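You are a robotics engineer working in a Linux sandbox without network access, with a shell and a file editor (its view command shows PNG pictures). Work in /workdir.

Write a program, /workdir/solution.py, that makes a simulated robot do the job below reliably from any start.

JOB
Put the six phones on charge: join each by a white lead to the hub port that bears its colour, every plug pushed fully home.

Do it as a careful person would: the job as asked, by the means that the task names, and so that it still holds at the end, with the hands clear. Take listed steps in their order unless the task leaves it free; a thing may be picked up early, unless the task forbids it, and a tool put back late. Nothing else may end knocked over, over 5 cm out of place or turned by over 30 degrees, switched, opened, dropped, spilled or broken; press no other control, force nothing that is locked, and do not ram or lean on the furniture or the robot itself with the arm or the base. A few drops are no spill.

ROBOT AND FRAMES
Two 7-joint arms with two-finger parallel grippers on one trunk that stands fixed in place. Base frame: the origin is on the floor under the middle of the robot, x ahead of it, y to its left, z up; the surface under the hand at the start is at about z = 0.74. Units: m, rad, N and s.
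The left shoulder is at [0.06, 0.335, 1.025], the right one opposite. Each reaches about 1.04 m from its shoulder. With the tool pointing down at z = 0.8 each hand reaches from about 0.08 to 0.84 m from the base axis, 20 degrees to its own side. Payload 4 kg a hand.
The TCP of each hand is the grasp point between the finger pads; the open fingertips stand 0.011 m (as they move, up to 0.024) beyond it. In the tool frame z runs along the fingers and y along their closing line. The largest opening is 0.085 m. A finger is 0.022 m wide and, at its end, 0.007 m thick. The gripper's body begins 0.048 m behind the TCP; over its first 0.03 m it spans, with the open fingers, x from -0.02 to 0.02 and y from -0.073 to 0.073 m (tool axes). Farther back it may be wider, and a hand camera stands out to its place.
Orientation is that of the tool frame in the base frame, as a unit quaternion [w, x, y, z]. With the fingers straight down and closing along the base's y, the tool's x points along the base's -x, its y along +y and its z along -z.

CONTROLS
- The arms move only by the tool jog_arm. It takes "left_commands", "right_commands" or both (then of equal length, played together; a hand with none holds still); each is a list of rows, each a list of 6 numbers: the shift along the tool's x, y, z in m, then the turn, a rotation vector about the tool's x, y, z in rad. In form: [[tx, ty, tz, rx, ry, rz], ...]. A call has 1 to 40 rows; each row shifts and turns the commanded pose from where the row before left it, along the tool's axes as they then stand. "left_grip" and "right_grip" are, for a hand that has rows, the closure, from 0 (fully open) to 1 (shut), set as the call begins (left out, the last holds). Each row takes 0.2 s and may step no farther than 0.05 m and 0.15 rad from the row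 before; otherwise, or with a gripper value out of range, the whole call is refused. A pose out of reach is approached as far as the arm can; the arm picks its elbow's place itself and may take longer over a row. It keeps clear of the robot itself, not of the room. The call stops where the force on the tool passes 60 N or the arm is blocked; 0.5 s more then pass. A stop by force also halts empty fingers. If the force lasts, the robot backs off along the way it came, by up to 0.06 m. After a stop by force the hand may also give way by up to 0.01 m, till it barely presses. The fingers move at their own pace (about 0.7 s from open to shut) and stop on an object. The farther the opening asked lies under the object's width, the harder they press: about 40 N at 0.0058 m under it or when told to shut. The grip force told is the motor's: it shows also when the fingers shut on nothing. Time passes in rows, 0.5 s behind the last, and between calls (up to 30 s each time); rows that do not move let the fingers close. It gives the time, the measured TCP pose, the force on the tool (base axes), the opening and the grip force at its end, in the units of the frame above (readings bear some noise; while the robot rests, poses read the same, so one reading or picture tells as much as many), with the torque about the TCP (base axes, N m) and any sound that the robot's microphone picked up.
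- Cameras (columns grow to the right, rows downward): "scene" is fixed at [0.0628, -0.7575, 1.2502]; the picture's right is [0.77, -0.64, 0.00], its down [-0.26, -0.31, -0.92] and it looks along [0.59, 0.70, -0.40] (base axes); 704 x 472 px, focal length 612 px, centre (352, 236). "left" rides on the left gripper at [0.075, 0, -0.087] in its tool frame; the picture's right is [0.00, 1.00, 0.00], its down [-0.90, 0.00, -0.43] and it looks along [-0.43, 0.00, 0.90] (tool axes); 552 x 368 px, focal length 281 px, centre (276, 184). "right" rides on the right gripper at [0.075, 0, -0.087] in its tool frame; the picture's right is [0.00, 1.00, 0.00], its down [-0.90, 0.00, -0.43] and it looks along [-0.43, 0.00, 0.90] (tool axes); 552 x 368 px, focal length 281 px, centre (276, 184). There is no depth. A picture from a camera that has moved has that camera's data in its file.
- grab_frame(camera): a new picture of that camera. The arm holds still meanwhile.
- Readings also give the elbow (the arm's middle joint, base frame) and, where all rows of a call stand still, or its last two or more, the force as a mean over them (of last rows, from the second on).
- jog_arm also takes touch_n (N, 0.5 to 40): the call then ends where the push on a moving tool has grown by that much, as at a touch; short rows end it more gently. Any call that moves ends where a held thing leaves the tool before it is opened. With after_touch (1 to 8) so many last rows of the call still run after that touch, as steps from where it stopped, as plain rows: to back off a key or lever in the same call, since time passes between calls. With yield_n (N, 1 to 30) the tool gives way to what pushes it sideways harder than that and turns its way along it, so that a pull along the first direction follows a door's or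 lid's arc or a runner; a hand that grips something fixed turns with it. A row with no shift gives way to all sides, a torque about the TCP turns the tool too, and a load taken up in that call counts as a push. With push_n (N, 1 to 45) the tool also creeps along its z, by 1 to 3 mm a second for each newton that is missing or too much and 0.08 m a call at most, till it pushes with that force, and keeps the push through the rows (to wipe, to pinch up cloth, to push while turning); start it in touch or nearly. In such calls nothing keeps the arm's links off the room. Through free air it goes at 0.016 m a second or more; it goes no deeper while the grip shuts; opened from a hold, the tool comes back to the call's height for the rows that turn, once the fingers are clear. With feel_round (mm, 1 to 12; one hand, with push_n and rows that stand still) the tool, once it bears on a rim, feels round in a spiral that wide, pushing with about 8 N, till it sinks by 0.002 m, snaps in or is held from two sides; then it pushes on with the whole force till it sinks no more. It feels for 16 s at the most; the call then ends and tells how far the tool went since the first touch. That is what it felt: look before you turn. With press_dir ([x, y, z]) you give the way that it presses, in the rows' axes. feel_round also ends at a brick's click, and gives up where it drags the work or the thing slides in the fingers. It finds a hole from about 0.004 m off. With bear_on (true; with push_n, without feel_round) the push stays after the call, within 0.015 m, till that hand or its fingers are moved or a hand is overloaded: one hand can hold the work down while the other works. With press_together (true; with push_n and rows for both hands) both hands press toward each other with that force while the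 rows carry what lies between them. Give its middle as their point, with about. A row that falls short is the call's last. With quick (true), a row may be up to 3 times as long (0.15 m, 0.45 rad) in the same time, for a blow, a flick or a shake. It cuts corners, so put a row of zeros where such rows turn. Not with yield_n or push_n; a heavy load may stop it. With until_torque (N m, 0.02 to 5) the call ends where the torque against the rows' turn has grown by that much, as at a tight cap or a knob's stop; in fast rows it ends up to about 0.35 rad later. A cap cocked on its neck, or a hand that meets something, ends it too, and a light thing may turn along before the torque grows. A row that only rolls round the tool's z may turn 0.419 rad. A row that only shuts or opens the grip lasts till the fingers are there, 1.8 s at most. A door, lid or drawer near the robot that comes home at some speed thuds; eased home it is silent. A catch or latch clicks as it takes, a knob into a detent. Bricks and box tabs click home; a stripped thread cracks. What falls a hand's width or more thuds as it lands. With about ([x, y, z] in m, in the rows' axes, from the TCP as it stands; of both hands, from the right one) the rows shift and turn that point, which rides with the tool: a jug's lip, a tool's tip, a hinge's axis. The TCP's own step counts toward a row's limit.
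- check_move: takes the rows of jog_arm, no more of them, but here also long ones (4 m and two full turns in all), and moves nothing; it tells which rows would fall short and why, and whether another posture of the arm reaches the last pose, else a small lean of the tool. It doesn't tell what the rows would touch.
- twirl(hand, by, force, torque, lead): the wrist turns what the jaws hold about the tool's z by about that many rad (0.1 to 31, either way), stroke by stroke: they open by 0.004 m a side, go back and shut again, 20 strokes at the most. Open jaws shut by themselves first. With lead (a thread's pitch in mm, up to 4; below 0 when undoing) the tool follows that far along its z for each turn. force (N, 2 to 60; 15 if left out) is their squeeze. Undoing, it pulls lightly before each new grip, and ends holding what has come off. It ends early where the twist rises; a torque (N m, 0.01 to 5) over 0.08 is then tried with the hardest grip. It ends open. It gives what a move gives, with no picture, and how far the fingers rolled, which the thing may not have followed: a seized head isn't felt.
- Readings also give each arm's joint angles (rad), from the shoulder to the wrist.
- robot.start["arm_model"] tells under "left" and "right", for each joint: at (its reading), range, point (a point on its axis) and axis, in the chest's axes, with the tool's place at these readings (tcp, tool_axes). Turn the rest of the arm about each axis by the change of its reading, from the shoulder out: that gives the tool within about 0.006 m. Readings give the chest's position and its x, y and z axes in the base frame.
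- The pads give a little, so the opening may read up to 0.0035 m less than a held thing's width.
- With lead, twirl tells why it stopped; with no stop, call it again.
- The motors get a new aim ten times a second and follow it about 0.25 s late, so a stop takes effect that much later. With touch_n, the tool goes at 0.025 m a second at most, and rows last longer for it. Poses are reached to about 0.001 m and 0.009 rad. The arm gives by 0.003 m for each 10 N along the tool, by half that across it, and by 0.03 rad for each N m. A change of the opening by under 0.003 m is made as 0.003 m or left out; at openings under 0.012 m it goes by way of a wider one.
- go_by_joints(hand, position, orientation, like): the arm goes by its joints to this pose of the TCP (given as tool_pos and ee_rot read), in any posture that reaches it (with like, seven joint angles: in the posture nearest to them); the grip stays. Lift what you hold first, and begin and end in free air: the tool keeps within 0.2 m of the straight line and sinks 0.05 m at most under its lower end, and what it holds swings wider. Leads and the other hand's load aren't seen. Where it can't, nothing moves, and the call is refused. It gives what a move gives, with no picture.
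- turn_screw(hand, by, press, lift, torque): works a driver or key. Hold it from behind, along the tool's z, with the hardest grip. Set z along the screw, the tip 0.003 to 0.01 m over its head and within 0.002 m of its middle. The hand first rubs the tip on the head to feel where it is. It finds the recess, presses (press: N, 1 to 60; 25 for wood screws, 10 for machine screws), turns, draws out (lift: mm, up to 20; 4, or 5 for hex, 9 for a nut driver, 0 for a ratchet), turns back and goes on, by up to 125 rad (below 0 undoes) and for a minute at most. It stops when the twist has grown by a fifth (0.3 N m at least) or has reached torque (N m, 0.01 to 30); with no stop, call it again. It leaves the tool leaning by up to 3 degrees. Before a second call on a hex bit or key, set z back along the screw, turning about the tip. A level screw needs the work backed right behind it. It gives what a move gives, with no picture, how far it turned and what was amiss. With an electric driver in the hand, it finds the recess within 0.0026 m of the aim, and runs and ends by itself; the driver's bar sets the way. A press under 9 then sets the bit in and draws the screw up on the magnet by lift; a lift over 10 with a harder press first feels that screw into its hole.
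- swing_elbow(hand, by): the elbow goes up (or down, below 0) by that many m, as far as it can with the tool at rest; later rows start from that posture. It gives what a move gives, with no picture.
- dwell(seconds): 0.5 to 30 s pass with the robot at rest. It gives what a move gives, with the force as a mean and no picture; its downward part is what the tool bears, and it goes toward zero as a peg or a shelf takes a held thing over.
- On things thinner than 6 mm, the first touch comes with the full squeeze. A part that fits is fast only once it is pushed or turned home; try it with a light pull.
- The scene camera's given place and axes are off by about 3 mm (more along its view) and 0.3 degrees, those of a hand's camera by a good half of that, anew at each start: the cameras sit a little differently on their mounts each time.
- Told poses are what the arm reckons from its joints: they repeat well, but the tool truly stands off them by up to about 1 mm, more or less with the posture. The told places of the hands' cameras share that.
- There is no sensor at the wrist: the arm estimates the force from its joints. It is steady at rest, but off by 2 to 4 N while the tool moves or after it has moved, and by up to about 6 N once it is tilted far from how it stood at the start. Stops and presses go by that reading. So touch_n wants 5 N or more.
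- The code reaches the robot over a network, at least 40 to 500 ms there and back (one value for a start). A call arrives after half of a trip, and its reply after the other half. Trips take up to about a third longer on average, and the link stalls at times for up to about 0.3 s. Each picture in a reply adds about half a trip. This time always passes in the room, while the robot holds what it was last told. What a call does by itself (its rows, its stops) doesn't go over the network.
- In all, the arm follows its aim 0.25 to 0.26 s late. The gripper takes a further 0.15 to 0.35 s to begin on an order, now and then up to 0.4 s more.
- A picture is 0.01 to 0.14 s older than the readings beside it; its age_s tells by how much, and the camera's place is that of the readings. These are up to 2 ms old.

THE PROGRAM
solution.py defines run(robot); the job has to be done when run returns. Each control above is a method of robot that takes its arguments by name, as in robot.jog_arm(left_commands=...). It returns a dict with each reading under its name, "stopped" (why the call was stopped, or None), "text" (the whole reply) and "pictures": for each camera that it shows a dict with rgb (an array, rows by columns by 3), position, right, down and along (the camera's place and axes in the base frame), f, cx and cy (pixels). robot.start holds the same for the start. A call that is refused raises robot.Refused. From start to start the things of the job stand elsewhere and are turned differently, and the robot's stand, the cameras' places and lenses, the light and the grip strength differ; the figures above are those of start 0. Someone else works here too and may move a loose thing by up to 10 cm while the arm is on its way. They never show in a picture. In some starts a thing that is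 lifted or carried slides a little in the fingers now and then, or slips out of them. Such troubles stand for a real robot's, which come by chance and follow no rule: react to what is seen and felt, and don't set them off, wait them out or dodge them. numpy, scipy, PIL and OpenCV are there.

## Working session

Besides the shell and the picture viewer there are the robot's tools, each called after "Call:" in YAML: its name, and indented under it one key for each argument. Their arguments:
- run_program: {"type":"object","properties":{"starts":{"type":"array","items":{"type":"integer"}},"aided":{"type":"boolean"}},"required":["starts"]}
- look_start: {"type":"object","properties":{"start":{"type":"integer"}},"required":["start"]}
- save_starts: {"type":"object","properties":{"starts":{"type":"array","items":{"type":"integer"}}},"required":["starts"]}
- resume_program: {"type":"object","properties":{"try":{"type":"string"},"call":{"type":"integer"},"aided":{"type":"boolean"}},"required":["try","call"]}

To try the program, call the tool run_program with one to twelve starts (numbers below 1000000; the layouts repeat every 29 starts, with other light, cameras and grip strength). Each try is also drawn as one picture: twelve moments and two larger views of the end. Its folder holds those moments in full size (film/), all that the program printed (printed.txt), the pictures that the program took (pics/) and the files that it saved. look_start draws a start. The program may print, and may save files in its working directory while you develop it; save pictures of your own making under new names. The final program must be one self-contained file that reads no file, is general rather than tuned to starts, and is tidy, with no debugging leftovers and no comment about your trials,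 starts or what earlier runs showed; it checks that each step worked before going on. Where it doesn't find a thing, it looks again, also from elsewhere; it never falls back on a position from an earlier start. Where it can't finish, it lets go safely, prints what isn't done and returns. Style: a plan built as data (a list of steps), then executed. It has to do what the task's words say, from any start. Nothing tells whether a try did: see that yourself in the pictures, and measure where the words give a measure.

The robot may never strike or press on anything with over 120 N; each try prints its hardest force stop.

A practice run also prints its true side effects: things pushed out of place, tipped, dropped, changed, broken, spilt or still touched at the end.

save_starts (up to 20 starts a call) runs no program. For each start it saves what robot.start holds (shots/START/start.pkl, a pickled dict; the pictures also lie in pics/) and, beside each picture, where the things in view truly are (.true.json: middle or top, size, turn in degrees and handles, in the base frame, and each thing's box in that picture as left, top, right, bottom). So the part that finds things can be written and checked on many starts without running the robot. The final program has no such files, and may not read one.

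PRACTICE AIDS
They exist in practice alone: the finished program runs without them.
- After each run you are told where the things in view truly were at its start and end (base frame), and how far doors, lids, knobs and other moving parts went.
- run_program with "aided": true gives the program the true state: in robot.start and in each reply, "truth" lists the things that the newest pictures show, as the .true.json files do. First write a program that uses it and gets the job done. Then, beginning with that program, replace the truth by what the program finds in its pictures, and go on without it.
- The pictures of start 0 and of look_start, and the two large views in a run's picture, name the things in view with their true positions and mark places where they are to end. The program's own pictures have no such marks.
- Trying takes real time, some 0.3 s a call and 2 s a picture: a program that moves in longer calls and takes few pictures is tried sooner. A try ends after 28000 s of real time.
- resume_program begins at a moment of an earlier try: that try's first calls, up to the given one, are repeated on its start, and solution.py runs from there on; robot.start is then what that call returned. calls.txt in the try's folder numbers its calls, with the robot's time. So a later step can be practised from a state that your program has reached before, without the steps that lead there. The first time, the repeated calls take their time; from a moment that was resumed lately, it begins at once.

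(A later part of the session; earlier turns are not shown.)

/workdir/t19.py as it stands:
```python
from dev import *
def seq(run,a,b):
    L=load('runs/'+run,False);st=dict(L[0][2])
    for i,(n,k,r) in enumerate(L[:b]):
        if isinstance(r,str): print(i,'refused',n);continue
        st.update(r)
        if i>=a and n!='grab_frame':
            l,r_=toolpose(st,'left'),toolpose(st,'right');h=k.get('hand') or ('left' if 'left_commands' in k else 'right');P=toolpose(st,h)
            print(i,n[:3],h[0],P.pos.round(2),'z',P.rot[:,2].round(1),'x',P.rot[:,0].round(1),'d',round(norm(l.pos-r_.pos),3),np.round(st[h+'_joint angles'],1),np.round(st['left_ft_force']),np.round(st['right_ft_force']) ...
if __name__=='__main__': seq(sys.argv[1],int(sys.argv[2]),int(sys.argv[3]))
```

Call:
run_program:
  starts: [0,2,3,4,5,6,7,8,9,10,11,12]
  aided: true

```text
start 0: the program ran to its end; ended at 984 s after 529 calls; force stops 0; side effects: charge lead b is still touched; picture: runs/021_start0/film.png
truly, at the start (base frame, m): white charging lead middle [0.623, 0.325, 0.742]; large lead plug middle [0.748, 0.356, 0.744], turned -85.0 degrees; small lead plug middle [0.751, 0.314, 0.743], turned -85.0 degrees; white charging lead middle [0.611, 0.237, 0.742]; large lead plug middle [0.735, 0.205, 0.744], turned -114.0 degrees; small lead plug middle [0.718, 0.167, 0.743], turned -114.0 degrees; white charging lead middle [0.465, 0.127, 0.742]; large lead plug middle [0.585, 0.161, 0.744], turned -75.0 degrees; small lead plug middle [0.596, 0.12, 0.743], turned -75.0 degrees; white charging lead middle [0.64, -0.23, 0.744]; large lead plug middle [0.744, -0.152, 0.744], turned -89.0 degrees; small lead plug middle [0.744, -0.194, 0.743], turned -89.0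 degrees; white charging lead middle [0.658, -0.397, 0.745]; large lead plug middle [0.784, -0.367, 0.744], turned -94.0 degrees; small lead plug middle [0.781, -0.409, 0.743], turned -94.0 degrees; white charging lead middle [0.585, -0.422, 0.742]
truly, at the end (base frame, m): white charging lead middle [0.427, -0.051, 1.045]; large lead plug middle [0.416, -0.051, 0.81], turned 151.0 degrees; small lead plug middle [0.421, -0.083, 1.211], turned 14.0 degrees; white charging lead middle [0.611, 0.237, 0.742]; large lead plug middle [0.735, 0.205, 0.744], turned -114.0 degrees; small lead plug middle [0.718, 0.167, 0.743], turned -114.0 degrees; white charging lead middle [0.465, 0.133, 0.742]; large lead plug middle [0.585, 0.161, 0.744], turned -75.0 degrees; small lead plug middle [0.596, 0.12, 0.743], turned -79.0 degrees; white charging lead middle [0.64, -0.23, 0.744]; large lead plug middle [0.744, -0.152, 0.744], turned -89.0 degrees; small lead plug middle [0.744, -0.194, 0.743], turned -89.0 degrees; white charging lead middle [0.658, -0.397, 0.745]; large lead plug middle [0.784, -0.367, 0.744], turned -94.0 degrees; small lead plug middle [0.781, -0.409, 0.743], turned -94.0 degrees; white charging lead middle [0.585, -0.422, 0.742]
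hold both plugs tip first: the plug slipped out of the right hand
hold both plugs tip first: the plug could not be taken tip first
take its other plug: the plug could not be taken tip first
take its other plug: the plug could not be taken tip first
take its other plug: the plug could not be taken tip first
take its other plug: the plug could not be taken tip first
take its other plug: the plug could not be taken tip first
GAVE UP purple

start 2: the program ran to its end; ended at 1264 s after 630 calls; force stops 0; side effects: charge lead a is still touched; charge lead b is still touched; picture: runs/021_start2/film.png
truly, at the start (base frame, m): white charging lead middle [0.503, 0.407, 0.742]; large lead plug middle [0.631, 0.402, 0.744], turned -102.0 degrees; small lead plug middle [0.622, 0.361, 0.743], turned -102.0 degrees; white charging lead middle [0.552, 0.293, 0.742]; large lead plug middle [0.679, 0.312, 0.744], turned -91.0 degrees; small lead plug middle [0.678, 0.27, 0.743], turned -91.0 degrees; white charging lead middle [0.545, 0.178, 0.742]; large lead plug middle [0.668, 0.199, 0.744], turned -83.0 degrees; small lead plug middle [0.673, 0.157, 0.743], turned -83.0 degrees; white charging lead middle [0.557, -0.319, 0.744]; large lead plug middle [0.666, -0.254, 0.744], turned -69.0 degrees; small lead plug middle [0.676, -0.275, 0.744], turned -63.0 degrees; white charging lead middle [0.578, -0.299, 0.743]; large lead plug middle [0.697, -0.345, 0.744], turned -115.0 degrees; small lead plug middle [0.679, -0.379, 0.744], turned -116.0 degrees; white charging lead middle [0.476, -0.331, 0.744]
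truly, at the end (base frame, m): white charging lead middle [0.592, 0.112, 0.849]; large lead plug middle [0.472, 0.105, 0.793], turned -91.0 degrees; small lead plug middle [0.613, 0.088, 0.929], turned -87.0 degrees; white charging lead middle [0.554, 0.099, 0.832]; large lead plug middle [0.472, 0.063, 0.793], turned -91.0 degrees; small lead plug middle [0.551, 0.088, 0.907], turned -88.0 degrees; white charging lead middle [0.58, 0.065, 0.896]; large lead plug middle [0.472, 0.021, 0.793], turned -91.0 degrees; small lead plug middle [0.612, 0.0, 0.929], turned -88.0 degrees; white charging lead middle [0.582, -0.356, 0.742]; large lead plug middle [0.667, -0.254, 0.744], turned -55.0 degrees; small lead plug middle [0.71, -0.322, 0.743], turned -69.0 degrees; white charging lead middle [0.59, 0.037, 1.057]; large lead plug middle [0.516, 0.146, 1.062], turned -151.0 degrees; small lead plug middle [0.554, -0.051, 1.065], turned -59.0 degrees; white charging lead middle [0.571, 0.034, 0.902]
plug into the red phone: go_by_joints was refused: it found no way there; nothing moved
plug into the green phone: go_by_joints was refused: it found no way there; nothing moved
plug into the green phone: go_by_joints was refused: it found no way there; nothing moved
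plug into the green phone: go_by_joints was refused: it found no way there; nothing moved
plug into the green phone: go_by_joints was refused: it found no way there; nothing moved
plug into the green phone: go_by_joints was refused: it found no way there; nothing moved
plug into the green phone: go_by_joints was refused: it found no way there; nothing moved
plug into the green phone: go_by_joints was refused: it found no way there; nothing moved
GAVE UP green

start 3: the program ran to its end; ended at 2177 s after 903 calls; force stops 0; side effects: charge lead a is still touched; picture: runs/021_start3/film.png
truly, at the start (base frame, m): white charging lead middle [0.386, 0.468, 0.742]; large lead plug middle [0.514, 0.468, 0.744], turned -100.0 degrees; small lead plug middle [0.507, 0.426, 0.743], turned -100.0 degrees; white charging lead middle [0.517, 0.363, 0.743]; large lead plug middle [0.641, 0.4, 0.744], turned -83.0 degrees; small lead plug middle [0.644, 0.361, 0.743], turned -85.0 degrees; white charging lead middle [0.498, 0.34, 0.744]; large lead plug middle [0.62, 0.298, 0.744], turned -120.0 degrees; small lead plug middle [0.6, 0.261, 0.743], turned -118.0 degrees; white charging lead middle [0.589, -0.058, 0.796]; large lead plug middle [0.675, -0.033, 0.744], turned -89.0 degrees; small lead plug middle [0.675, -0.075, 0.744], turned -89.0 degrees; white charging lead middle [0.521, -0.154, 0.742]; large lead plug middle [0.649, -0.157, 0.744], turned -101.0 degrees; small lead plug middle [0.641, -0.198, 0.743], turned -101.0 degrees; white charging lead middle [0.444, -0.242, 0.742]
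truly, at the end (base frame, m): white charging lead middle [0.541, 0.164, 0.844]; large lead plug middle [0.422, 0.155, 0.793], turned -91.0 degrees; small lead plug middle [0.562, 0.138, 0.929], turned -87.0 degrees; white charging lead middle [0.504, 0.165, 0.844]; large lead plug middle [0.422, 0.113, 0.793], turned -90.0 degrees; small lead plug middle [0.5, 0.138, 0.907], turned -87.0 degrees; white charging lead middle [0.529, 0.112, 0.893]; large lead plug middle [0.422, 0.071, 0.793], turned -91.0 degrees; small lead plug middle [0.562, 0.05, 0.929], turned -87.0 degrees; white charging lead middle [0.339, 0.16, 1.041]; large lead plug middle [0.348, 0.197, 1.199], turned 143.0 degrees; small lead plug middle [0.32, 0.175, 0.811], turned 13.0 degrees; white charging lead middle [0.549, 0.008, 0.908]; large lead plug middle [0.423, -0.013, 0.793], turned -90.0 degrees; small lead plug middle [0.562, -0.037, 0.929], turned -88.0 degrees; white charging lead middle [0.52, 0.085, 0.899]
take its other plug: the hanging plug was not seen
take its other plug: no safe way to [ 0.298 -0.101  0.852]
take its other plug: no safe way to [ 0.299 -0.061  0.852]
hold both plugs tip first: the hands are in each other's way
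hold both plugs tip first: the hands are in each other's way
hold both plugs tip first: the plug could not be taken tip first
take its other plug: the plug could not be taken tip first
GAVE UP blue

start 4: the program ran to its end; ended at 1595 s after 779 calls; force stops 0; side effects: charge lead a is still touched; charge lead b is still touched; picture: runs/021_start4/film.png
truly, at the start (base frame, m): white charging lead middle [0.451, 0.394, 0.74]; large lead plug middle [0.574, 0.359, 0.744], turned -115.0 degrees; small lead plug middle [0.556, 0.321, 0.743], turned -115.0 degrees; white charging lead middle [0.311, 0.254, 0.742]; large lead plug middle [0.438, 0.271, 0.744], turned -92.0 degrees; small lead plug middle [0.436, 0.229, 0.743], turned -92.0 degrees; white charging lead middle [0.445, 0.152, 0.742]; large lead plug middle [0.573, 0.143, 0.744], turned -103.0 degrees; small lead plug middle [0.563, 0.102, 0.743], turned -103.0 degrees; white charging lead middle [0.508, -0.219, 0.744]; large lead plug middle [0.596, -0.126, 0.744], turned -89.0 degrees; small lead plug middle [0.597, -0.168, 0.743], turned -89.0 degrees; white charging lead middle [0.399, -0.405, 0.743]; large lead plug middle [0.49, -0.315, 0.744], turned -57.0 degrees; small lead plug middle [0.515, -0.349, 0.743], turned -54.0 degrees; white charging lead middle [0.39, -0.362, 0.743]
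truly, at the end (base frame, m): white charging lead middle [0.49, 0.064, 0.844]; large lead plug middle [0.372, 0.055, 0.793], turned -92.0 degrees; small lead plug middle [0.512, 0.038, 0.929], turned -87.0 degrees; white charging lead middle [0.452, 0.067, 0.843]; large lead plug middle [0.372, 0.013, 0.793], turned -91.0 degrees; small lead plug middle [0.45, 0.038, 0.907], turned -87.0 degrees; white charging lead middle [0.48, 0.012, 0.893]; large lead plug middle [0.372, -0.029, 0.793], turned -89.0 degrees; small lead plug middle [0.512, -0.05, 0.929], turned -87.0 degrees; white charging lead middle [0.444, -0.024, 1.044]; large lead plug middle [0.413, 0.094, 1.06], turned -180.0 degrees; small lead plug middle [0.408, -0.082, 1.064], turned -61.0 degrees; white charging lead middle [0.496, -0.093, 0.908]; large lead plug middle [0.372, -0.113, 0.793], turned -91.0 degrees; small lead plug middle [0.512, -0.138, 0.929], turned -89.0 degrees; white charging lead middle [0.469, -0.017, 0.899]
plug into the blue phone: go_by_joints was refused: it found no way there; nothing moved
plug into the blue phone: go_by_joints was refused: it found no way there; nothing moved
plug into the blue phone: go_by_joints was refused: it found no way there; nothing moved
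plug into the blue phone: go_by_joints was refused: it found no way there; nothing moved
plug into the blue phone: go_by_joints was refused: it found no way there; nothing moved
plug into the blue phone: go_by_joints was refused: it found no way there; nothing moved
plug into the blue phone: go_by_joints was refused: it found no way there; nothing moved
GAVE UP blue

start 5: the program ran to its end; ended at 563 s after 245 calls; force stops 1, the hardest at 81 N; side effects: charge lead a is still touched; charge lead b is still touched; picture: runs/021_start5/film.png
truly, at the start (base frame, m): white charging lead middle [0.505, 0.361, 0.742]; large lead plug middle [0.621, 0.407, 0.744], turned -70.0 degrees; small lead plug middle [0.635, 0.367, 0.743], turned -70.0 degrees; white charging lead middle [0.3, 0.276, 0.742]; large lead plug middle [0.422, 0.316, 0.744], turned -81.0 degrees; small lead plug middle [0.428, 0.274, 0.743], turned -81.0 degrees; white charging lead middle [0.537, 0.157, 0.742]; large lead plug middle [0.59, 0.1, 0.744], turned -78.0 degrees; small lead plug middle [0.599, 0.059, 0.743], turned -78.0 degrees; white charging lead middle [0.459, -0.195, 0.742]; large lead plug middle [0.59, -0.184, 0.744], turned -117.0 degrees; small lead plug middle [0.57, -0.221, 0.743], turned -117.0 degrees; white charging lead middle [0.311, -0.192, 0.743]; large lead plug middle [0.441, -0.171, 0.744], turned -101.0 degrees; small lead plug middle [0.432, -0.212, 0.743], turned -101.0 degrees; white charging lead middle [0.513, -0.281, 0.742]
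truly, at the end (base frame, m): white charging lead middle [0.494, 0.115, 0.847]; large lead plug middle [0.372, 0.105, 0.793], turned -91.0 degrees; small lead plug middle [0.512, 0.088, 0.93], turned -89.0 degrees; white charging lead middle [0.461, 0.142, 1.091]; large lead plug middle [0.413, 0.321, 1.064], turned -151.0 degrees; small lead plug middle [0.448, -0.034, 1.072], turned -76.0 degrees; white charging lead middle [0.537, 0.157, 0.742]; large lead plug middle [0.59, 0.1, 0.744], turned -78.0 degrees; small lead plug middle [0.599, 0.059, 0.743], turned -78.0 degrees; white charging lead middle [0.459, -0.195, 0.742]; large lead plug middle [0.59, -0.184, 0.744], turned -117.0 degrees; small lead plug middle [0.57, -0.221, 0.743], turned -117.0 degrees; white charging lead middle [0.311, -0.192, 0.743]; large lead plug middle [0.441, -0.171, 0.744], turned -101.0 degrees; small lead plug middle [0.432, -0.212, 0.743], turned -101.0 degrees; white charging lead middle [0.513, -0.281, 0.742]
hold both plugs tip first: the hanging plug was not seen
plug into the red phone: the right arm was held up: stopped (right hand): the force on the tool passed its lim
plug into the red phone: go_by_joints was refused: it found no way there; nothing moved
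plug into the red phone: go_by_joints was refused: it found no way there; nothing moved
plug into the red phone: go_by_joints was refused: it found no way there; nothing moved
plug into the red phone: go_by_joints was refused: it found no way there; nothing moved
plug into the red phone: go_by_joints was refused: it found no way there; nothing moved
plug into the red phone: go_by_joints was refused: it found no way there; nothing moved
GAVE UP red

start 6: the program ran to its end; ended at 1725 s after 887 calls; force stops 0; side effects: none; picture: runs/021_start6/film.png
truly, at the start (base frame, m): white charging lead middle [0.478, 0.161, 0.744]; large lead plug middle [0.573, 0.24, 0.744], turned -55.0 degrees; small lead plug middle [0.597, 0.206, 0.743], turned -55.0 degrees; white charging lead middle [0.354, 0.331, 0.742]; large lead plug middle [0.471, 0.278, 0.744], turned -124.0 degrees; small lead plug middle [0.447, 0.243, 0.743], turned -124.0 degrees; white charging lead middle [0.385, 0.189, 0.742]; large lead plug middle [0.513, 0.203, 0.744], turned -93.0 degrees; small lead plug middle [0.51, 0.161, 0.743], turned -93.0 degrees; white charging lead middle [0.454, -0.27, 0.744]; large lead plug middle [0.577, -0.303, 0.744], turned -117.0 degrees; small lead plug middle [0.558, -0.34, 0.743], turned -117.0 degrees; white charging lead middle [0.34, -0.297, 0.742]; large lead plug middle [0.468, -0.31, 0.744], turned -105.0 degrees; small lead plug middle [0.457, -0.35, 0.743], turned -105.0 degrees; white charging lead middle [0.331, -0.457, 0.742]
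truly, at the end (base frame, m): white charging lead middle [0.478, 0.062, 0.855]; large lead plug middle [0.372, 0.013, 0.793], turned -90.0 degrees; small lead plug middle [0.45, 0.038, 0.907], turned -87.0 degrees; white charging lead middle [0.491, 0.062, 0.849]; large lead plug middle [0.372, 0.055, 0.793], turned -90.0 degrees; small lead plug middle [0.512, 0.038, 0.929], turned -87.0 degrees; white charging lead middle [0.385, 0.192, 0.742]; large lead plug middle [0.513, 0.203, 0.744], turned -93.0 degrees; small lead plug middle [0.509, 0.185, 0.743], turned -84.0 degrees; white charging lead middle [0.495, -0.09, 0.908]; large lead plug middle [0.372, -0.113, 0.793], turned -91.0 degrees; small lead plug middle [0.512, -0.138, 0.929], turned -88.0 degrees; white charging lead middle [0.468, -0.016, 0.899]; large lead plug middle [0.372, -0.071, 0.793], turned -91.0 degrees; small lead plug middle [0.449, -0.05, 0.907], turned -87.0 degrees; white charging lead middle [0.482, 0.011, 0.899]
pick a lead up: the fingers could not get round the plug
pick a lead up: the fingers could not get round the plug
pick a lead up: the plug is not where it was
pick a lead up: the fingers could not get round the plug
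pick a lead up: the fingers could not get round the plug
pick a lead up: the fingers could not get round the plug
pick a lead up: the plug is not where it was
pick a lead up: the fingers could not get round the plug
GAVE UP blue

start 7: the program ran to its end; ended at 1907 s after 846 calls; force stops 0; side effects: none; picture: runs/021_start7/film.png
truly, at the start (base frame, m): white charging lead middle [0.658, 0.172, 0.742]; large lead plug middle [0.717, 0.129, 0.744], turned -61.0 degrees; small lead plug middle [0.737, 0.092, 0.743], turned -61.0 degrees; white charging lead middle [0.502, 0.142, 0.742]; large lead plug middle [0.627, 0.172, 0.744], turned -86.0 degrees; small lead plug middle [0.629, 0.13, 0.743], turned -86.0 degrees; white charging lead middle [0.53, 0.034, 0.742]; large lead plug middle [0.642, 0.088, 0.744], turned -64.0 degrees; small lead plug middle [0.66, 0.05, 0.743], turned -64.0 degrees; white charging lead middle [0.588, -0.385, 0.742]; large lead plug middle [0.715, -0.366, 0.744], turned -91.0 degrees; small lead plug middle [0.714, -0.408, 0.743], turned -91.0 degrees; white charging lead middle [0.614, -0.523, 0.743]; large lead plug middle [0.734, -0.484, 0.744], turned -83.0 degrees; small lead plug middle [0.739, -0.526, 0.743], turned -83.0 degrees; white charging lead middle [0.536, -0.486, 0.742]
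truly, at the end (base frame, m): white charging lead middle [0.594, -0.012, 0.843]; large lead plug middle [0.522, -0.087, 0.793], turned -91.0 degrees; small lead plug middle [0.6, -0.062, 0.907], turned -89.0 degrees; white charging lead middle [0.642, -0.037, 0.842]; large lead plug middle [0.522, -0.045, 0.793], turned -92.0 degrees; small lead plug middle [0.662, -0.062, 0.929], turned -88.0 degrees; white charging lead middle [0.625, -0.084, 0.892]; large lead plug middle [0.522, -0.129, 0.793], turned -91.0 degrees; small lead plug middle [0.662, -0.15, 0.929], turned -89.0 degrees; white charging lead middle [0.62, -0.204, 0.908]; large lead plug middle [0.522, -0.255, 0.793], turned -91.0 degrees; small lead plug middle [0.6, -0.237, 0.907], turned -87.0 degrees; white charging lead middle [0.617, -0.113, 0.901]; large lead plug middle [0.523, -0.171, 0.793], turned -91.0 degrees; small lead plug middle [0.6, -0.149, 0.907], turned -87.0 degrees; white charging lead middle [0.646, -0.193, 0.908]
take its other plug: the hanging plug was not seen
plug into the blue phone: the top beside the socket was not felt
ALL DONE 1906.8

start 8: the program ran to its end; ended at 1183 s after 635 calls; force stops 0; side effects: charge lead a is still touched; charge lead b is still touched; picture: runs/021_start8/film.png
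truly, at the start (base frame, m): white charging lead middle [0.582, 0.366, 0.742]; large lead plug middle [0.706, 0.397, 0.744], turned -85.0 degrees; small lead plug middle [0.709, 0.355, 0.743], turned -85.0 degrees; white charging lead middle [0.488, 0.283, 0.742]; large lead plug middle [0.607, 0.332, 0.744], turned -77.0 degrees; small lead plug middle [0.616, 0.291, 0.743], turned -77.0 degrees; white charging lead middle [0.503, 0.175, 0.742]; large lead plug middle [0.614, 0.212, 0.744], turned -60.0 degrees; small lead plug middle [0.635, 0.176, 0.743], turned -60.0 degrees; white charging lead middle [0.563, -0.213, 0.743]; large lead plug middle [0.693, -0.21, 0.744], turned -105.0 degrees; small lead plug middle [0.682, -0.251, 0.743], turned -105.0 degrees; white charging lead middle [0.582, -0.273, 0.742]; large lead plug middle [0.704, -0.312, 0.744], turned -117.0 degrees; small lead plug middle [0.684, -0.35, 0.743], turned -117.0 degrees; white charging lead middle [0.397, -0.345, 0.742]
truly, at the end (base frame, m): white charging lead middle [0.592, 0.112, 0.849]; large lead plug middle [0.472, 0.105, 0.793], turned -91.0 degrees; small lead plug middle [0.612, 0.088, 0.929], turned -87.0 degrees; white charging lead middle [0.554, 0.101, 0.832]; large lead plug middle [0.473, 0.063, 0.793], turned -90.0 degrees; small lead plug middle [0.551, 0.088, 0.907], turned -87.0 degrees; white charging lead middle [0.579, 0.07, 0.897]; large lead plug middle [0.473, 0.021, 0.793], turned -90.0 degrees; small lead plug middle [0.612, 0.0, 0.929], turned -89.0 degrees; white charging lead middle [0.563, -0.216, 0.742]; large lead plug middle [0.693, -0.21, 0.744], turned -105.0 degrees; small lead plug middle [0.682, -0.251, 0.743], turned -104.0 degrees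; white charging lead middle [0.591, 0.038, 1.057]; large lead plug middle [0.515, 0.147, 1.06], turned -150.0 degrees; small lead plug middle [0.557, -0.051, 1.064], turned -59.0 degrees; white charging lead middle [0.571, 0.033, 0.903]
plug into the red phone: go_by_joints was refused: it found no way there; nothing moved
plug into the green phone: go_by_joints was refused: it found no way there; nothing moved
plug into the green phone: go_by_joints was refused: it found no way there; nothing moved
plug into the green phone: go_by_joints was refused: it found no way there; nothing moved
plug into the green phone: go_by_joints was refused: it found no way there; nothing moved
plug into the green phone: go_by_joints was refused: it found no way there; nothing moved
plug into the green phone: go_by_joints was refused: it found no way there; nothing moved
plug into the green phone: go_by_joints was refused: it found no way there; nothing moved
GAVE UP green

start 9: the program ran to its end; ended at 1800 s after 833 calls; force stops 0; side effects: none; picture: runs/021_start9/film.png
truly, at the start (base frame, m): white charging lead middle [0.373, 0.392, 0.74]; large lead plug middle [0.495, 0.353, 0.744], turned -117.0 degrees; small lead plug middle [0.476, 0.316, 0.743], turned -117.0 degrees; white charging lead middle [0.483, 0.205, 0.742]; large lead plug middle [0.601, 0.263, 0.744], turned -77.0 degrees; small lead plug middle [0.607, 0.221, 0.743], turned -72.0 degrees; white charging lead middle [0.438, 0.189, 0.744]; large lead plug middle [0.573, 0.177, 0.745], turned -105.0 degrees; small lead plug middle [0.544, 0.128, 0.743], turned -100.0 degrees; white charging lead middle [0.364, -0.251, 0.742]; large lead plug middle [0.492, -0.248, 0.744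], turned -98.0 degrees; small lead plug middle [0.486, -0.29, 0.743], turned -98.0 degrees; white charging lead middle [0.508, -0.345, 0.744]; large lead plug middle [0.637, -0.333, 0.744], turned -100.0 degrees; small lead plug middle [0.63, -0.374, 0.743], turned -100.0 degrees; white charging lead middle [0.431, -0.359, 0.742]
truly, at the end (base frame, m): white charging lead middle [0.492, 0.061, 0.848]; large lead plug middle [0.372, 0.055, 0.793], turned -91.0 degrees; small lead plug middle [0.512, 0.038, 0.929], turned -87.0 degrees; white charging lead middle [0.453, 0.054, 0.834]; large lead plug middle [0.372, 0.013, 0.793], turned -91.0 degrees; small lead plug middle [0.45, 0.038, 0.907], turned -89.0 degrees; white charging lead middle [0.479, 0.012, 0.892]; large lead plug middle [0.372, -0.029, 0.793], turned -90.0 degrees; small lead plug middle [0.512, -0.05, 0.929], turned -87.0 degrees; white charging lead middle [0.464, -0.113, 0.915]; large lead plug middle [0.372, -0.155, 0.793], turned -91.0 degrees; small lead plug middle [0.45, -0.138, 0.907], turned -90.0 degrees; white charging lead middle [0.469, -0.017, 0.899]; large lead plug middle [0.372, -0.071, 0.793], turned -91.0 degrees; small lead plug middle [0.449, -0.05, 0.907], turned -87.0 degrees; white charging lead middle [0.495, -0.093, 0.908]
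hold both plugs tip first: the hanging plug was not seen
ALL DONE 1800.3

start 10: the program ran to its end; ended at 1702 s after 792 calls; force stops 0; side effects: none; picture: runs/021_start10/film.png
truly, at the start (base frame, m): white charging lead middle [0.357, 0.307, 0.742]; large lead plug middle [0.482, 0.335, 0.744], turned -87.0 degrees; small lead plug middle [0.484, 0.293, 0.743], turned -87.0 degrees; white charging lead middle [0.531, 0.271, 0.742]; large lead plug middle [0.662, 0.273, 0.744], turned -125.0 degrees; small lead plug middle [0.637, 0.239, 0.743], turned -125.0 degrees; white charging lead middle [0.431, 0.144, 0.742]; large lead plug middle [0.545, 0.196, 0.744], turned -68.0 degrees; small lead plug middle [0.56, 0.157, 0.743], turned -68.0 degrees; white charging lead middle [0.491, -0.253, 0.742]; large lead plug middle [0.621, -0.246, 0.744], turned -103.0 degrees; small lead plug middle [0.611, -0.287, 0.743], turned -103.0 degrees; white charging lead middle [0.396, -0.358, 0.742]; large lead plug middle [0.516, -0.314, 0.744], turned -79.0 degrees; small lead plug middle [0.524, -0.355, 0.743], turned -79.0 degrees; white charging lead middle [0.508, -0.474, 0.741]
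truly, at the end (base frame, m): white charging lead middle [0.541, 0.061, 0.848]; small lead plug middle [0.562, 0.038, 0.929], turned -87.0 degrees; white charging lead middle [0.507, 0.055, 0.877]; large lead plug middle [0.422, 0.013, 0.793], turned -91.0 degrees; small lead plug middle [0.499, 0.038, 0.907], turned -89.0 degrees; white charging lead middle [0.527, 0.013, 0.893]; large lead plug middle [0.422, -0.029, 0.793], turned -90.0 degrees; small lead plug middle [0.562, -0.05, 0.929], turned -87.0 degrees; white charging lead middle [0.521, -0.104, 0.903]; large lead plug middle [0.422, -0.155, 0.793], turned -91.0 degrees; small lead plug middle [0.5, -0.138, 0.907], turned -87.0 degrees; white charging lead middle [0.548, -0.094, 0.903]; large lead plug middle [0.423, -0.113, 0.793], turned -90.0 degrees; small lead plug middle [0.562, -0.138, 0.929], turned -87.0 degrees; white charging lead middle [0.522, -0.015, 0.899]; large lead plug middle [0.423, -0.071, 0.793], turned -90.0 degrees
ALL DONE 1701.4

start 11: the program ran to its end; ended at 1637 s after 784 calls; force stops 0; side effects: none; picture: runs/021_start11/film.png
truly, at the start (base frame, m): white charging lead middle [0.386, 0.291, 0.742]; large lead plug middle [0.495, 0.359, 0.744], turned -67.0 degrees; small lead plug middle [0.511, 0.32, 0.743], turned -67.0 degrees; white charging lead middle [0.51, 0.225, 0.742]; large lead plug middle [0.637, 0.21, 0.744], turned -106.0 degrees; small lead plug middle [0.625, 0.169, 0.743], turned -106.0 degrees; white charging lead middle [0.544, 0.122, 0.742]; large lead plug middle [0.666, 0.103, 0.744], turned -98.0 degrees; small lead plug middle [0.66, 0.062, 0.743], turned -98.0 degrees; white charging lead middle [0.504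, -0.295, 0.744]; large lead plug middle [0.627, -0.285, 0.745], turned -99.0 degrees; small lead plug middle [0.632, -0.321, 0.744], turned -99.0 degrees; white charging lead middle [0.564, -0.298, 0.744]; large lead plug middle [0.688, -0.267, 0.744], turned -87.0 degrees; small lead plug middle [0.692, -0.309, 0.743], turned -87.0 degrees; white charging lead middle [0.562, -0.346, 0.743]
truly, at the end (base frame, m): white charging lead middle [0.541, 0.062, 0.847]; large lead plug middle [0.422, 0.055, 0.793], turned -91.0 degrees; small lead plug middle [0.56, 0.038, 0.929], turned -87.0 degrees; white charging lead middle [0.525, 0.059, 0.858]; large lead plug middle [0.422, 0.013, 0.793], turned -90.0 degrees; small lead plug middle [0.5, 0.038, 0.907], turned -87.0 degrees; white charging lead middle [0.528, 0.012, 0.894]; large lead plug middle [0.422, -0.029, 0.793], turned -91.0 degrees; small lead plug middle [0.562, -0.05, 0.929], turned -87.0 degrees; white charging lead middle [0.547, -0.094, 0.903]; large lead plug middle [0.423, -0.113, 0.793], turned -91.0 degrees; small lead plug middle [0.562, -0.138, 0.929], turned -87.0 degrees; white charging lead middle [0.522, -0.103, 0.905]; large lead plug middle [0.422, -0.155, 0.793], turned -90.0 degrees; small lead plug middle [0.5, -0.138, 0.907], turned -88.0 degrees; white charging lead middle [0.518, -0.015, 0.9]
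ALL DONE 1637.3

start 12: the program ran to its end; ended at 1116 s after 482 calls; force stops 0; side effects: charge lead a is still touched; picture: runs/021_start12/film.png
truly, at the start (base frame, m): white charging lead middle [0.282, 0.167, 0.742]; large lead plug middle [0.387, 0.241, 0.744], turned -64.0 degrees; small lead plug middle [0.405, 0.203, 0.743], turned -64.0 degrees; white charging lead middle [0.542, 0.017, 0.771]; large lead plug middle [0.62, 0.102, 0.744], turned -51.0 degrees; small lead plug middle [0.646, 0.07, 0.743], turned -51.0 degrees; white charging lead middle [0.503, 0.019, 0.742]; large lead plug middle [0.605, -0.034, 0.744], turned -106.0 degrees; small lead plug middle [0.594, -0.074, 0.743], turned -106.0 degrees; white charging lead middle [0.49, -0.337, 0.745]; large lead plug middle [0.616, -0.363, 0.744], turned -117.0 degrees; small lead plug middle [0.597, -0.4, 0.743], turned -117.0 degrees; white charging lead middle [0.334, -0.391, 0.742]; large lead plug middle [0.45, -0.446, 0.744], turned -125.0 degrees; small lead plug middle [0.426, -0.481, 0.743], turned -125.0 degrees; white charging lead middle [0.49, -0.508, 0.742]
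truly, at the end (base frame, m): white charging lead middle [0.492, -0.039, 0.848]; large lead plug middle [0.372, -0.045, 0.793], turned -90.0 degrees; small lead plug middle [0.512, -0.062, 0.929], turned -87.0 degrees; white charging lead middle [0.472, -0.037, 0.861]; large lead plug middle [0.373, -0.087, 0.793], turned -90.0 degrees; small lead plug middle [0.451, -0.062, 0.907], turned -87.0 degrees; white charging lead middle [0.479, -0.071, 0.874]; large lead plug middle [0.372, -0.129, 0.793], turned -90.0 degrees; small lead plug middle [0.512, -0.15, 0.929], turned -89.0 degrees; white charging lead middle [0.49, -0.337, 0.745]; large lead plug middle [0.616, -0.363, 0.744], turned -117.0 degrees; small lead plug middle [0.597, -0.4, 0.743], turned -117.0 degrees; white charging lead middle [0.334, -0.391, 0.742]; large lead plug middle [0.45, -0.446, 0.744], turned -125.0 degrees; small lead plug middle [0.426, -0.481, 0.743], turned -125.0 degrees; white charging lead middle [0.29, 0.052, 1.176]
hold both plugs tip first: the hands are in each other's way
hold both plugs tip first: the hands are in each other's way
hold both plugs tip first: the plug slipped out of the right hand
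take its other plug: no safe way to [0.273 0.159 1.363]
take its other plug: no safe way to [0.273 0.119 1.363]
take its other plug: no safe way to [0.273 0.199 1.363]
take its other plug: no safe way to [0.273 0.159 1.363]
take its other plug: no safe way to [0.273 0.119 1.363]
take its other plug: no safe way to [0.273 0.199 1.363]
GAVE UP yellow
```

```bash
cd /workdir; sed -n 1,48p runs/021_start0/dbg.txt | cut -c1-170; python3 t19.py 021_start0 42 66
```

```text
[9] > pick a lead up 17.9
[13]   plugs left (0.2, 0.26) l[0.214 0.256] -24 0.96 0.00 c0.75; s[0.197 0.217] -24 0.96 0.00 c3.45; s[0.231 0.365] 6 0.95 0.00 c2.81; s[0.075 0.17 ] 15 0.93 0.00 cinf; 
[20]    pinch left large 15 -0.1
[23] > take its other plug 48.8
[37]    hang right [-8. 13.  0.] ypr [12. -1. -0.]
[37]     far 0.88 err [ 0.4  1.8 -1. ] yaw -2 tilt 1/1
[39]     near 0.83 err [ 0.3 -1.3  0.7] yaw -1 tilt 2/1
[41]     near 0.71 err [ 1.  -1.5  0.7] yaw -1 tilt 2/1
[43]     held 0.56 err [ 0.4 -1.3  0.7] yaw -1 tilt 1/1 moved [0.4 0.  0.2] grip [-1.2 -0.  -3.8] lean 35
[43] > hold both plugs tip first 86.9
[45]    STOPPED go_by_joints stopped (right hand): the held thing left the tool; the commanded pose is now the measured one
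[45] hold both plugs tip first: the plug slipped out of the right hand
[45] > take its other plug 99.8
[58]    hang right [ -1. -13.   1.] ypr [10. -2.  1.]
[58]     far 0.85 err [-0.4 -0.8  1.3] yaw 0 tilt 2/1
[60]     near 0.84 err [-0.5  0.5 -0.1] yaw -0 tilt 1/1
[62]     near 0.85 err [-0.4  1.  -0.1] yaw -0 tilt 1/1
[64]     held 0.62 err [-0.4  1.6 -0.7] yaw 0 tilt 1/1 moved [0.9 0.1 0.4] grip [-0.3 -0.1 -4.8] lean 35
[64] > hold both plugs tip first 144.0
[65]    REFUSED go_by_joints it found no way there; nothing moved
[81]    hang left [10. -4.  8.] ypr [-45.   9.  -0.]
[81]     far 0.83 err [-0.8  0.4  0.8] yaw -1 tilt 9/10
[81]    presenting anew -45 [ 0.01  -0.004  0.008]
[88]    hang left [ 4.  3. -1.] ypr [-14.   9.  -1.]
[88]     far 0.82 err [-0.6 -0.5 -0.5] yaw 1 tilt 9/10
[90]     near 0.84 err [-0.   0.1  0.3] yaw 1 tilt 9/10
[92]     near 0.51 err [0.9 2.3 1.3] yaw 0 tilt 9/13
[95]     held 0.56 err [1.7 7.  4.8] yaw 0 tilt 9/11 moved [-4.3 -0.4 -2. ] grip [ 3.6  0.4 -0.1] lean 35
[104]    hang left [-0.  1. -2.] ypr [-12.   8.  -1.]
[104]     far 0.86 err [-0.3 -0.7 -0. ] yaw 2 tilt 8/10
[106]     near 0.87 err [0.2 0.1 0.8] yaw 2 tilt 9/10
[108]     near 0.57 err [0.4 2.2 0.8] yaw 2 tilt 9/12
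[111]     held 0.54 err [1.4 7.8 5. ] yaw 1 tilt 9/11 moved [-4.9 -0.  -2.3] grip [2.7 0.1 0.5] lean 35
[120]    hang left [-0.  0. -2.] ypr [-11.   9.  -1.]
[120]     far 0.86 err [-0.8 -0.2 -0.3] yaw 3 tilt 9/10
[122]     near 0.88 err [-0.2  1.1  1. ] yaw 4 tilt 9/10
[124]     near 0.66 err [0.3 2.  1. ] yaw 4 tilt 9/12
[127]     held 0.51 err [0.3 6.5 4.3] yaw 1 tilt 9/11 moved [-5.2 -0.5 -2.5] grip [3.1 0.5 0.3] lean 35
[136]    hang left [-1.  0. -2.] ypr [-11.   8.  -1.]
[136]     far 0.85 err [-0.8 -0.2 -0.2] yaw 3 tilt 8/10
[138]     near 0.87 err [-0.4  0.7  1.1] yaw 3 tilt 8/10
[140]     near 0.59 err [0.6 3.  2.1] yaw 3 tilt 8/12
[143]     held 0.52 err [1.3 7.5 5.5] yaw 1 tilt 8/11 moved [-3.9 -0.2 -1.8] grip [ 2.7  0.2 -0.1] lean 35
[145] hold both plugs tip first: the plug could not be taken tip first
[145] > take its other plug 284.0
[155]    hang left [12. -5.  7.] ypr [-45.   9.  -1.]
[155]     far 0.81 err [-0.2  0.5  0.6] yaw -1 tilt 9/10
[155]    presenting anew -45 [ 0.012 -0.005  0.007]
42 jog r [0.42 0.04 0.83] z [-0.1  0.6 -0.8] x [ 0.2 -0.8 -0.6] d 0.453 [ 0.1  0.8 -0.6  1.8 -0.4  0.5 -1.4] [-1. -2.  1.] [1. 0. 2.]
44 go_ l [0.42 0.26 1.03] z [-0.  -0.3 -0.9] x [ 0.   0.9 -0.3] d 0.297 [-0.1  0.2  0.   1.8 -0.4  1.3 -1.3] [-1. -2.  1.] [1. 1. 0.]
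45 go_ r [0.44 0.05 0.88] z [-0.1  0.5 -0.9] x [ 0.2 -0.8 -0.5] d 0.265 [ 0.2  0.7 -0.5  1.7 -0.4  0.7 -1.6] [-1. -1. -0.] [0. 0. 1.]
46 go_ r [ 0.52 -0.3   1.1 ] z [-0.   0.6 -0.8] x [-0.  -0.8 -0.6] d 0.578 [-0.5  0.5 -0.4  1.3 -0.4  1.5 -1.3] [-1. -1.  1.] [ 1.  2. -0.]
47 go_ l [0.55 0.25 1.41] z [ 0.7 -0.7 -0.3] x [ 0.2 -0.2  0.9] d 0.634 [-0.3  0.   0.1  1.3 -1.1  1.3  1.2] [ 0. -1.  0.] [ 1.  1. -0.]
48 go_ l [0.42 0.17 1.42] z [ 0.7 -0.7 -0.3] x [ 0.2 -0.2  0.9] d 0.574 [-0.2 -0.3  0.   1.6 -1.   1.2  1.1] [ 1. -1.  2.] [1. 1. 0.]
49 go_ l [0.42 0.16 1.41] z [ 0.  -0.9 -0.3] x [-0.  -0.3  0.9] d 0.565 [-0.8  0.2 -0.6  1.1 -1.1  1.8  1.4] [ 0. -2.  1.] [2. 1. 1.]
50 go_ l [0.42 0.16 1.28] z [-0.  -0.9 -0.3] x [-0.  -0.3  0.9] d 0.504 [-0.9  0.2 -0.7  1.5 -1.   1.7  1.8] [ 0. -2.  2.] [2. 1. 1.]
51 jog r [ 0.52 -0.3   1.1 ] z [ 0.   0.6 -0.8] x [ 0.  -0.8 -0.6] d 0.504 [-0.5  0.5 -0.4  1.3 -0.4  1.5 -1.3] [ 0. -2.  2.] [1. 1. 1.]
52 go_ r [ 0.45 -0.1   1.01] z [ 0.1  0.5 -0.9] x [-0.3 -0.8 -0.5] d 0.375 [ 0.2  0.2 -0.   1.9 -0.6  0.9 -1.8] [-0. -2.  1.] [ 3. -0. -0.]
53 go_ r [0.38 0.11 0.92] z [ 0.2  0.3 -0.9] x [-0.5 -0.7 -0.4] d 0.368 [ 1.2  0.4  0.4  1.9 -0.5  0.5 -2.6] [-0. -2.  1.] [ 1. -1.  0.]
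54 dwe r [0.38 0.11 0.92] z [ 0.2  0.3 -0.9] x [-0.5 -0.7 -0.4] d 0.368 [ 1.2  0.4  0.5  1.9 -0.5  0.5 -2.7] [-0. -2.  1.] [1. 1. 0.]
56 go_ r [0.42 0.09 0.92] z [-0.   0.4 -0.9] x [ 0.  -0.9 -0.4] d 0.368 [ 0.7  0.5 -0.   1.7 -0.5  0.7 -1.9] [-1. -2.  1.] [-1.  1.  0.]
57 dwe r [0.42 0.09 0.92] z [-0.   0.4 -0.9] x [ 0.  -0.9 -0.4] d 0.368 [ 0.7  0.5 -0.   1.7 -0.5  0.7 -1.9] [-1. -2.  1.] [-1.  1.  0.]
59 go_ r [0.43 0.12 0.86] z [-0.1  0.6 -0.8] x [ 0.2 -0.8 -0.6] d 0.425 [ 0.4  0.7 -0.3  1.7 -0.8  0.5 -1.4] [-1. -2.  1.] [ 0. -0.  0.]
61 jog r [0.42 0.14 0.83] z [-0.1  0.6 -0.8] x [ 0.1 -0.8 -0.6] d 0.456 [ 0.4  0.8 -0.3  1.7 -0.8  0.5 -1.4] [-1. -2.  1.] [-1. -0.  1.]
63 jog r [0.42 0.14 0.83] z [-0.1  0.6 -0.8] x [ 0.1 -0.8 -0.6] d 0.456 [ 0.4  0.8 -0.3  1.7 -0.8  0.5 -1.4] [-1. -2.  1.] [-0. -0.  1.]
65 refused go_by_joints
```

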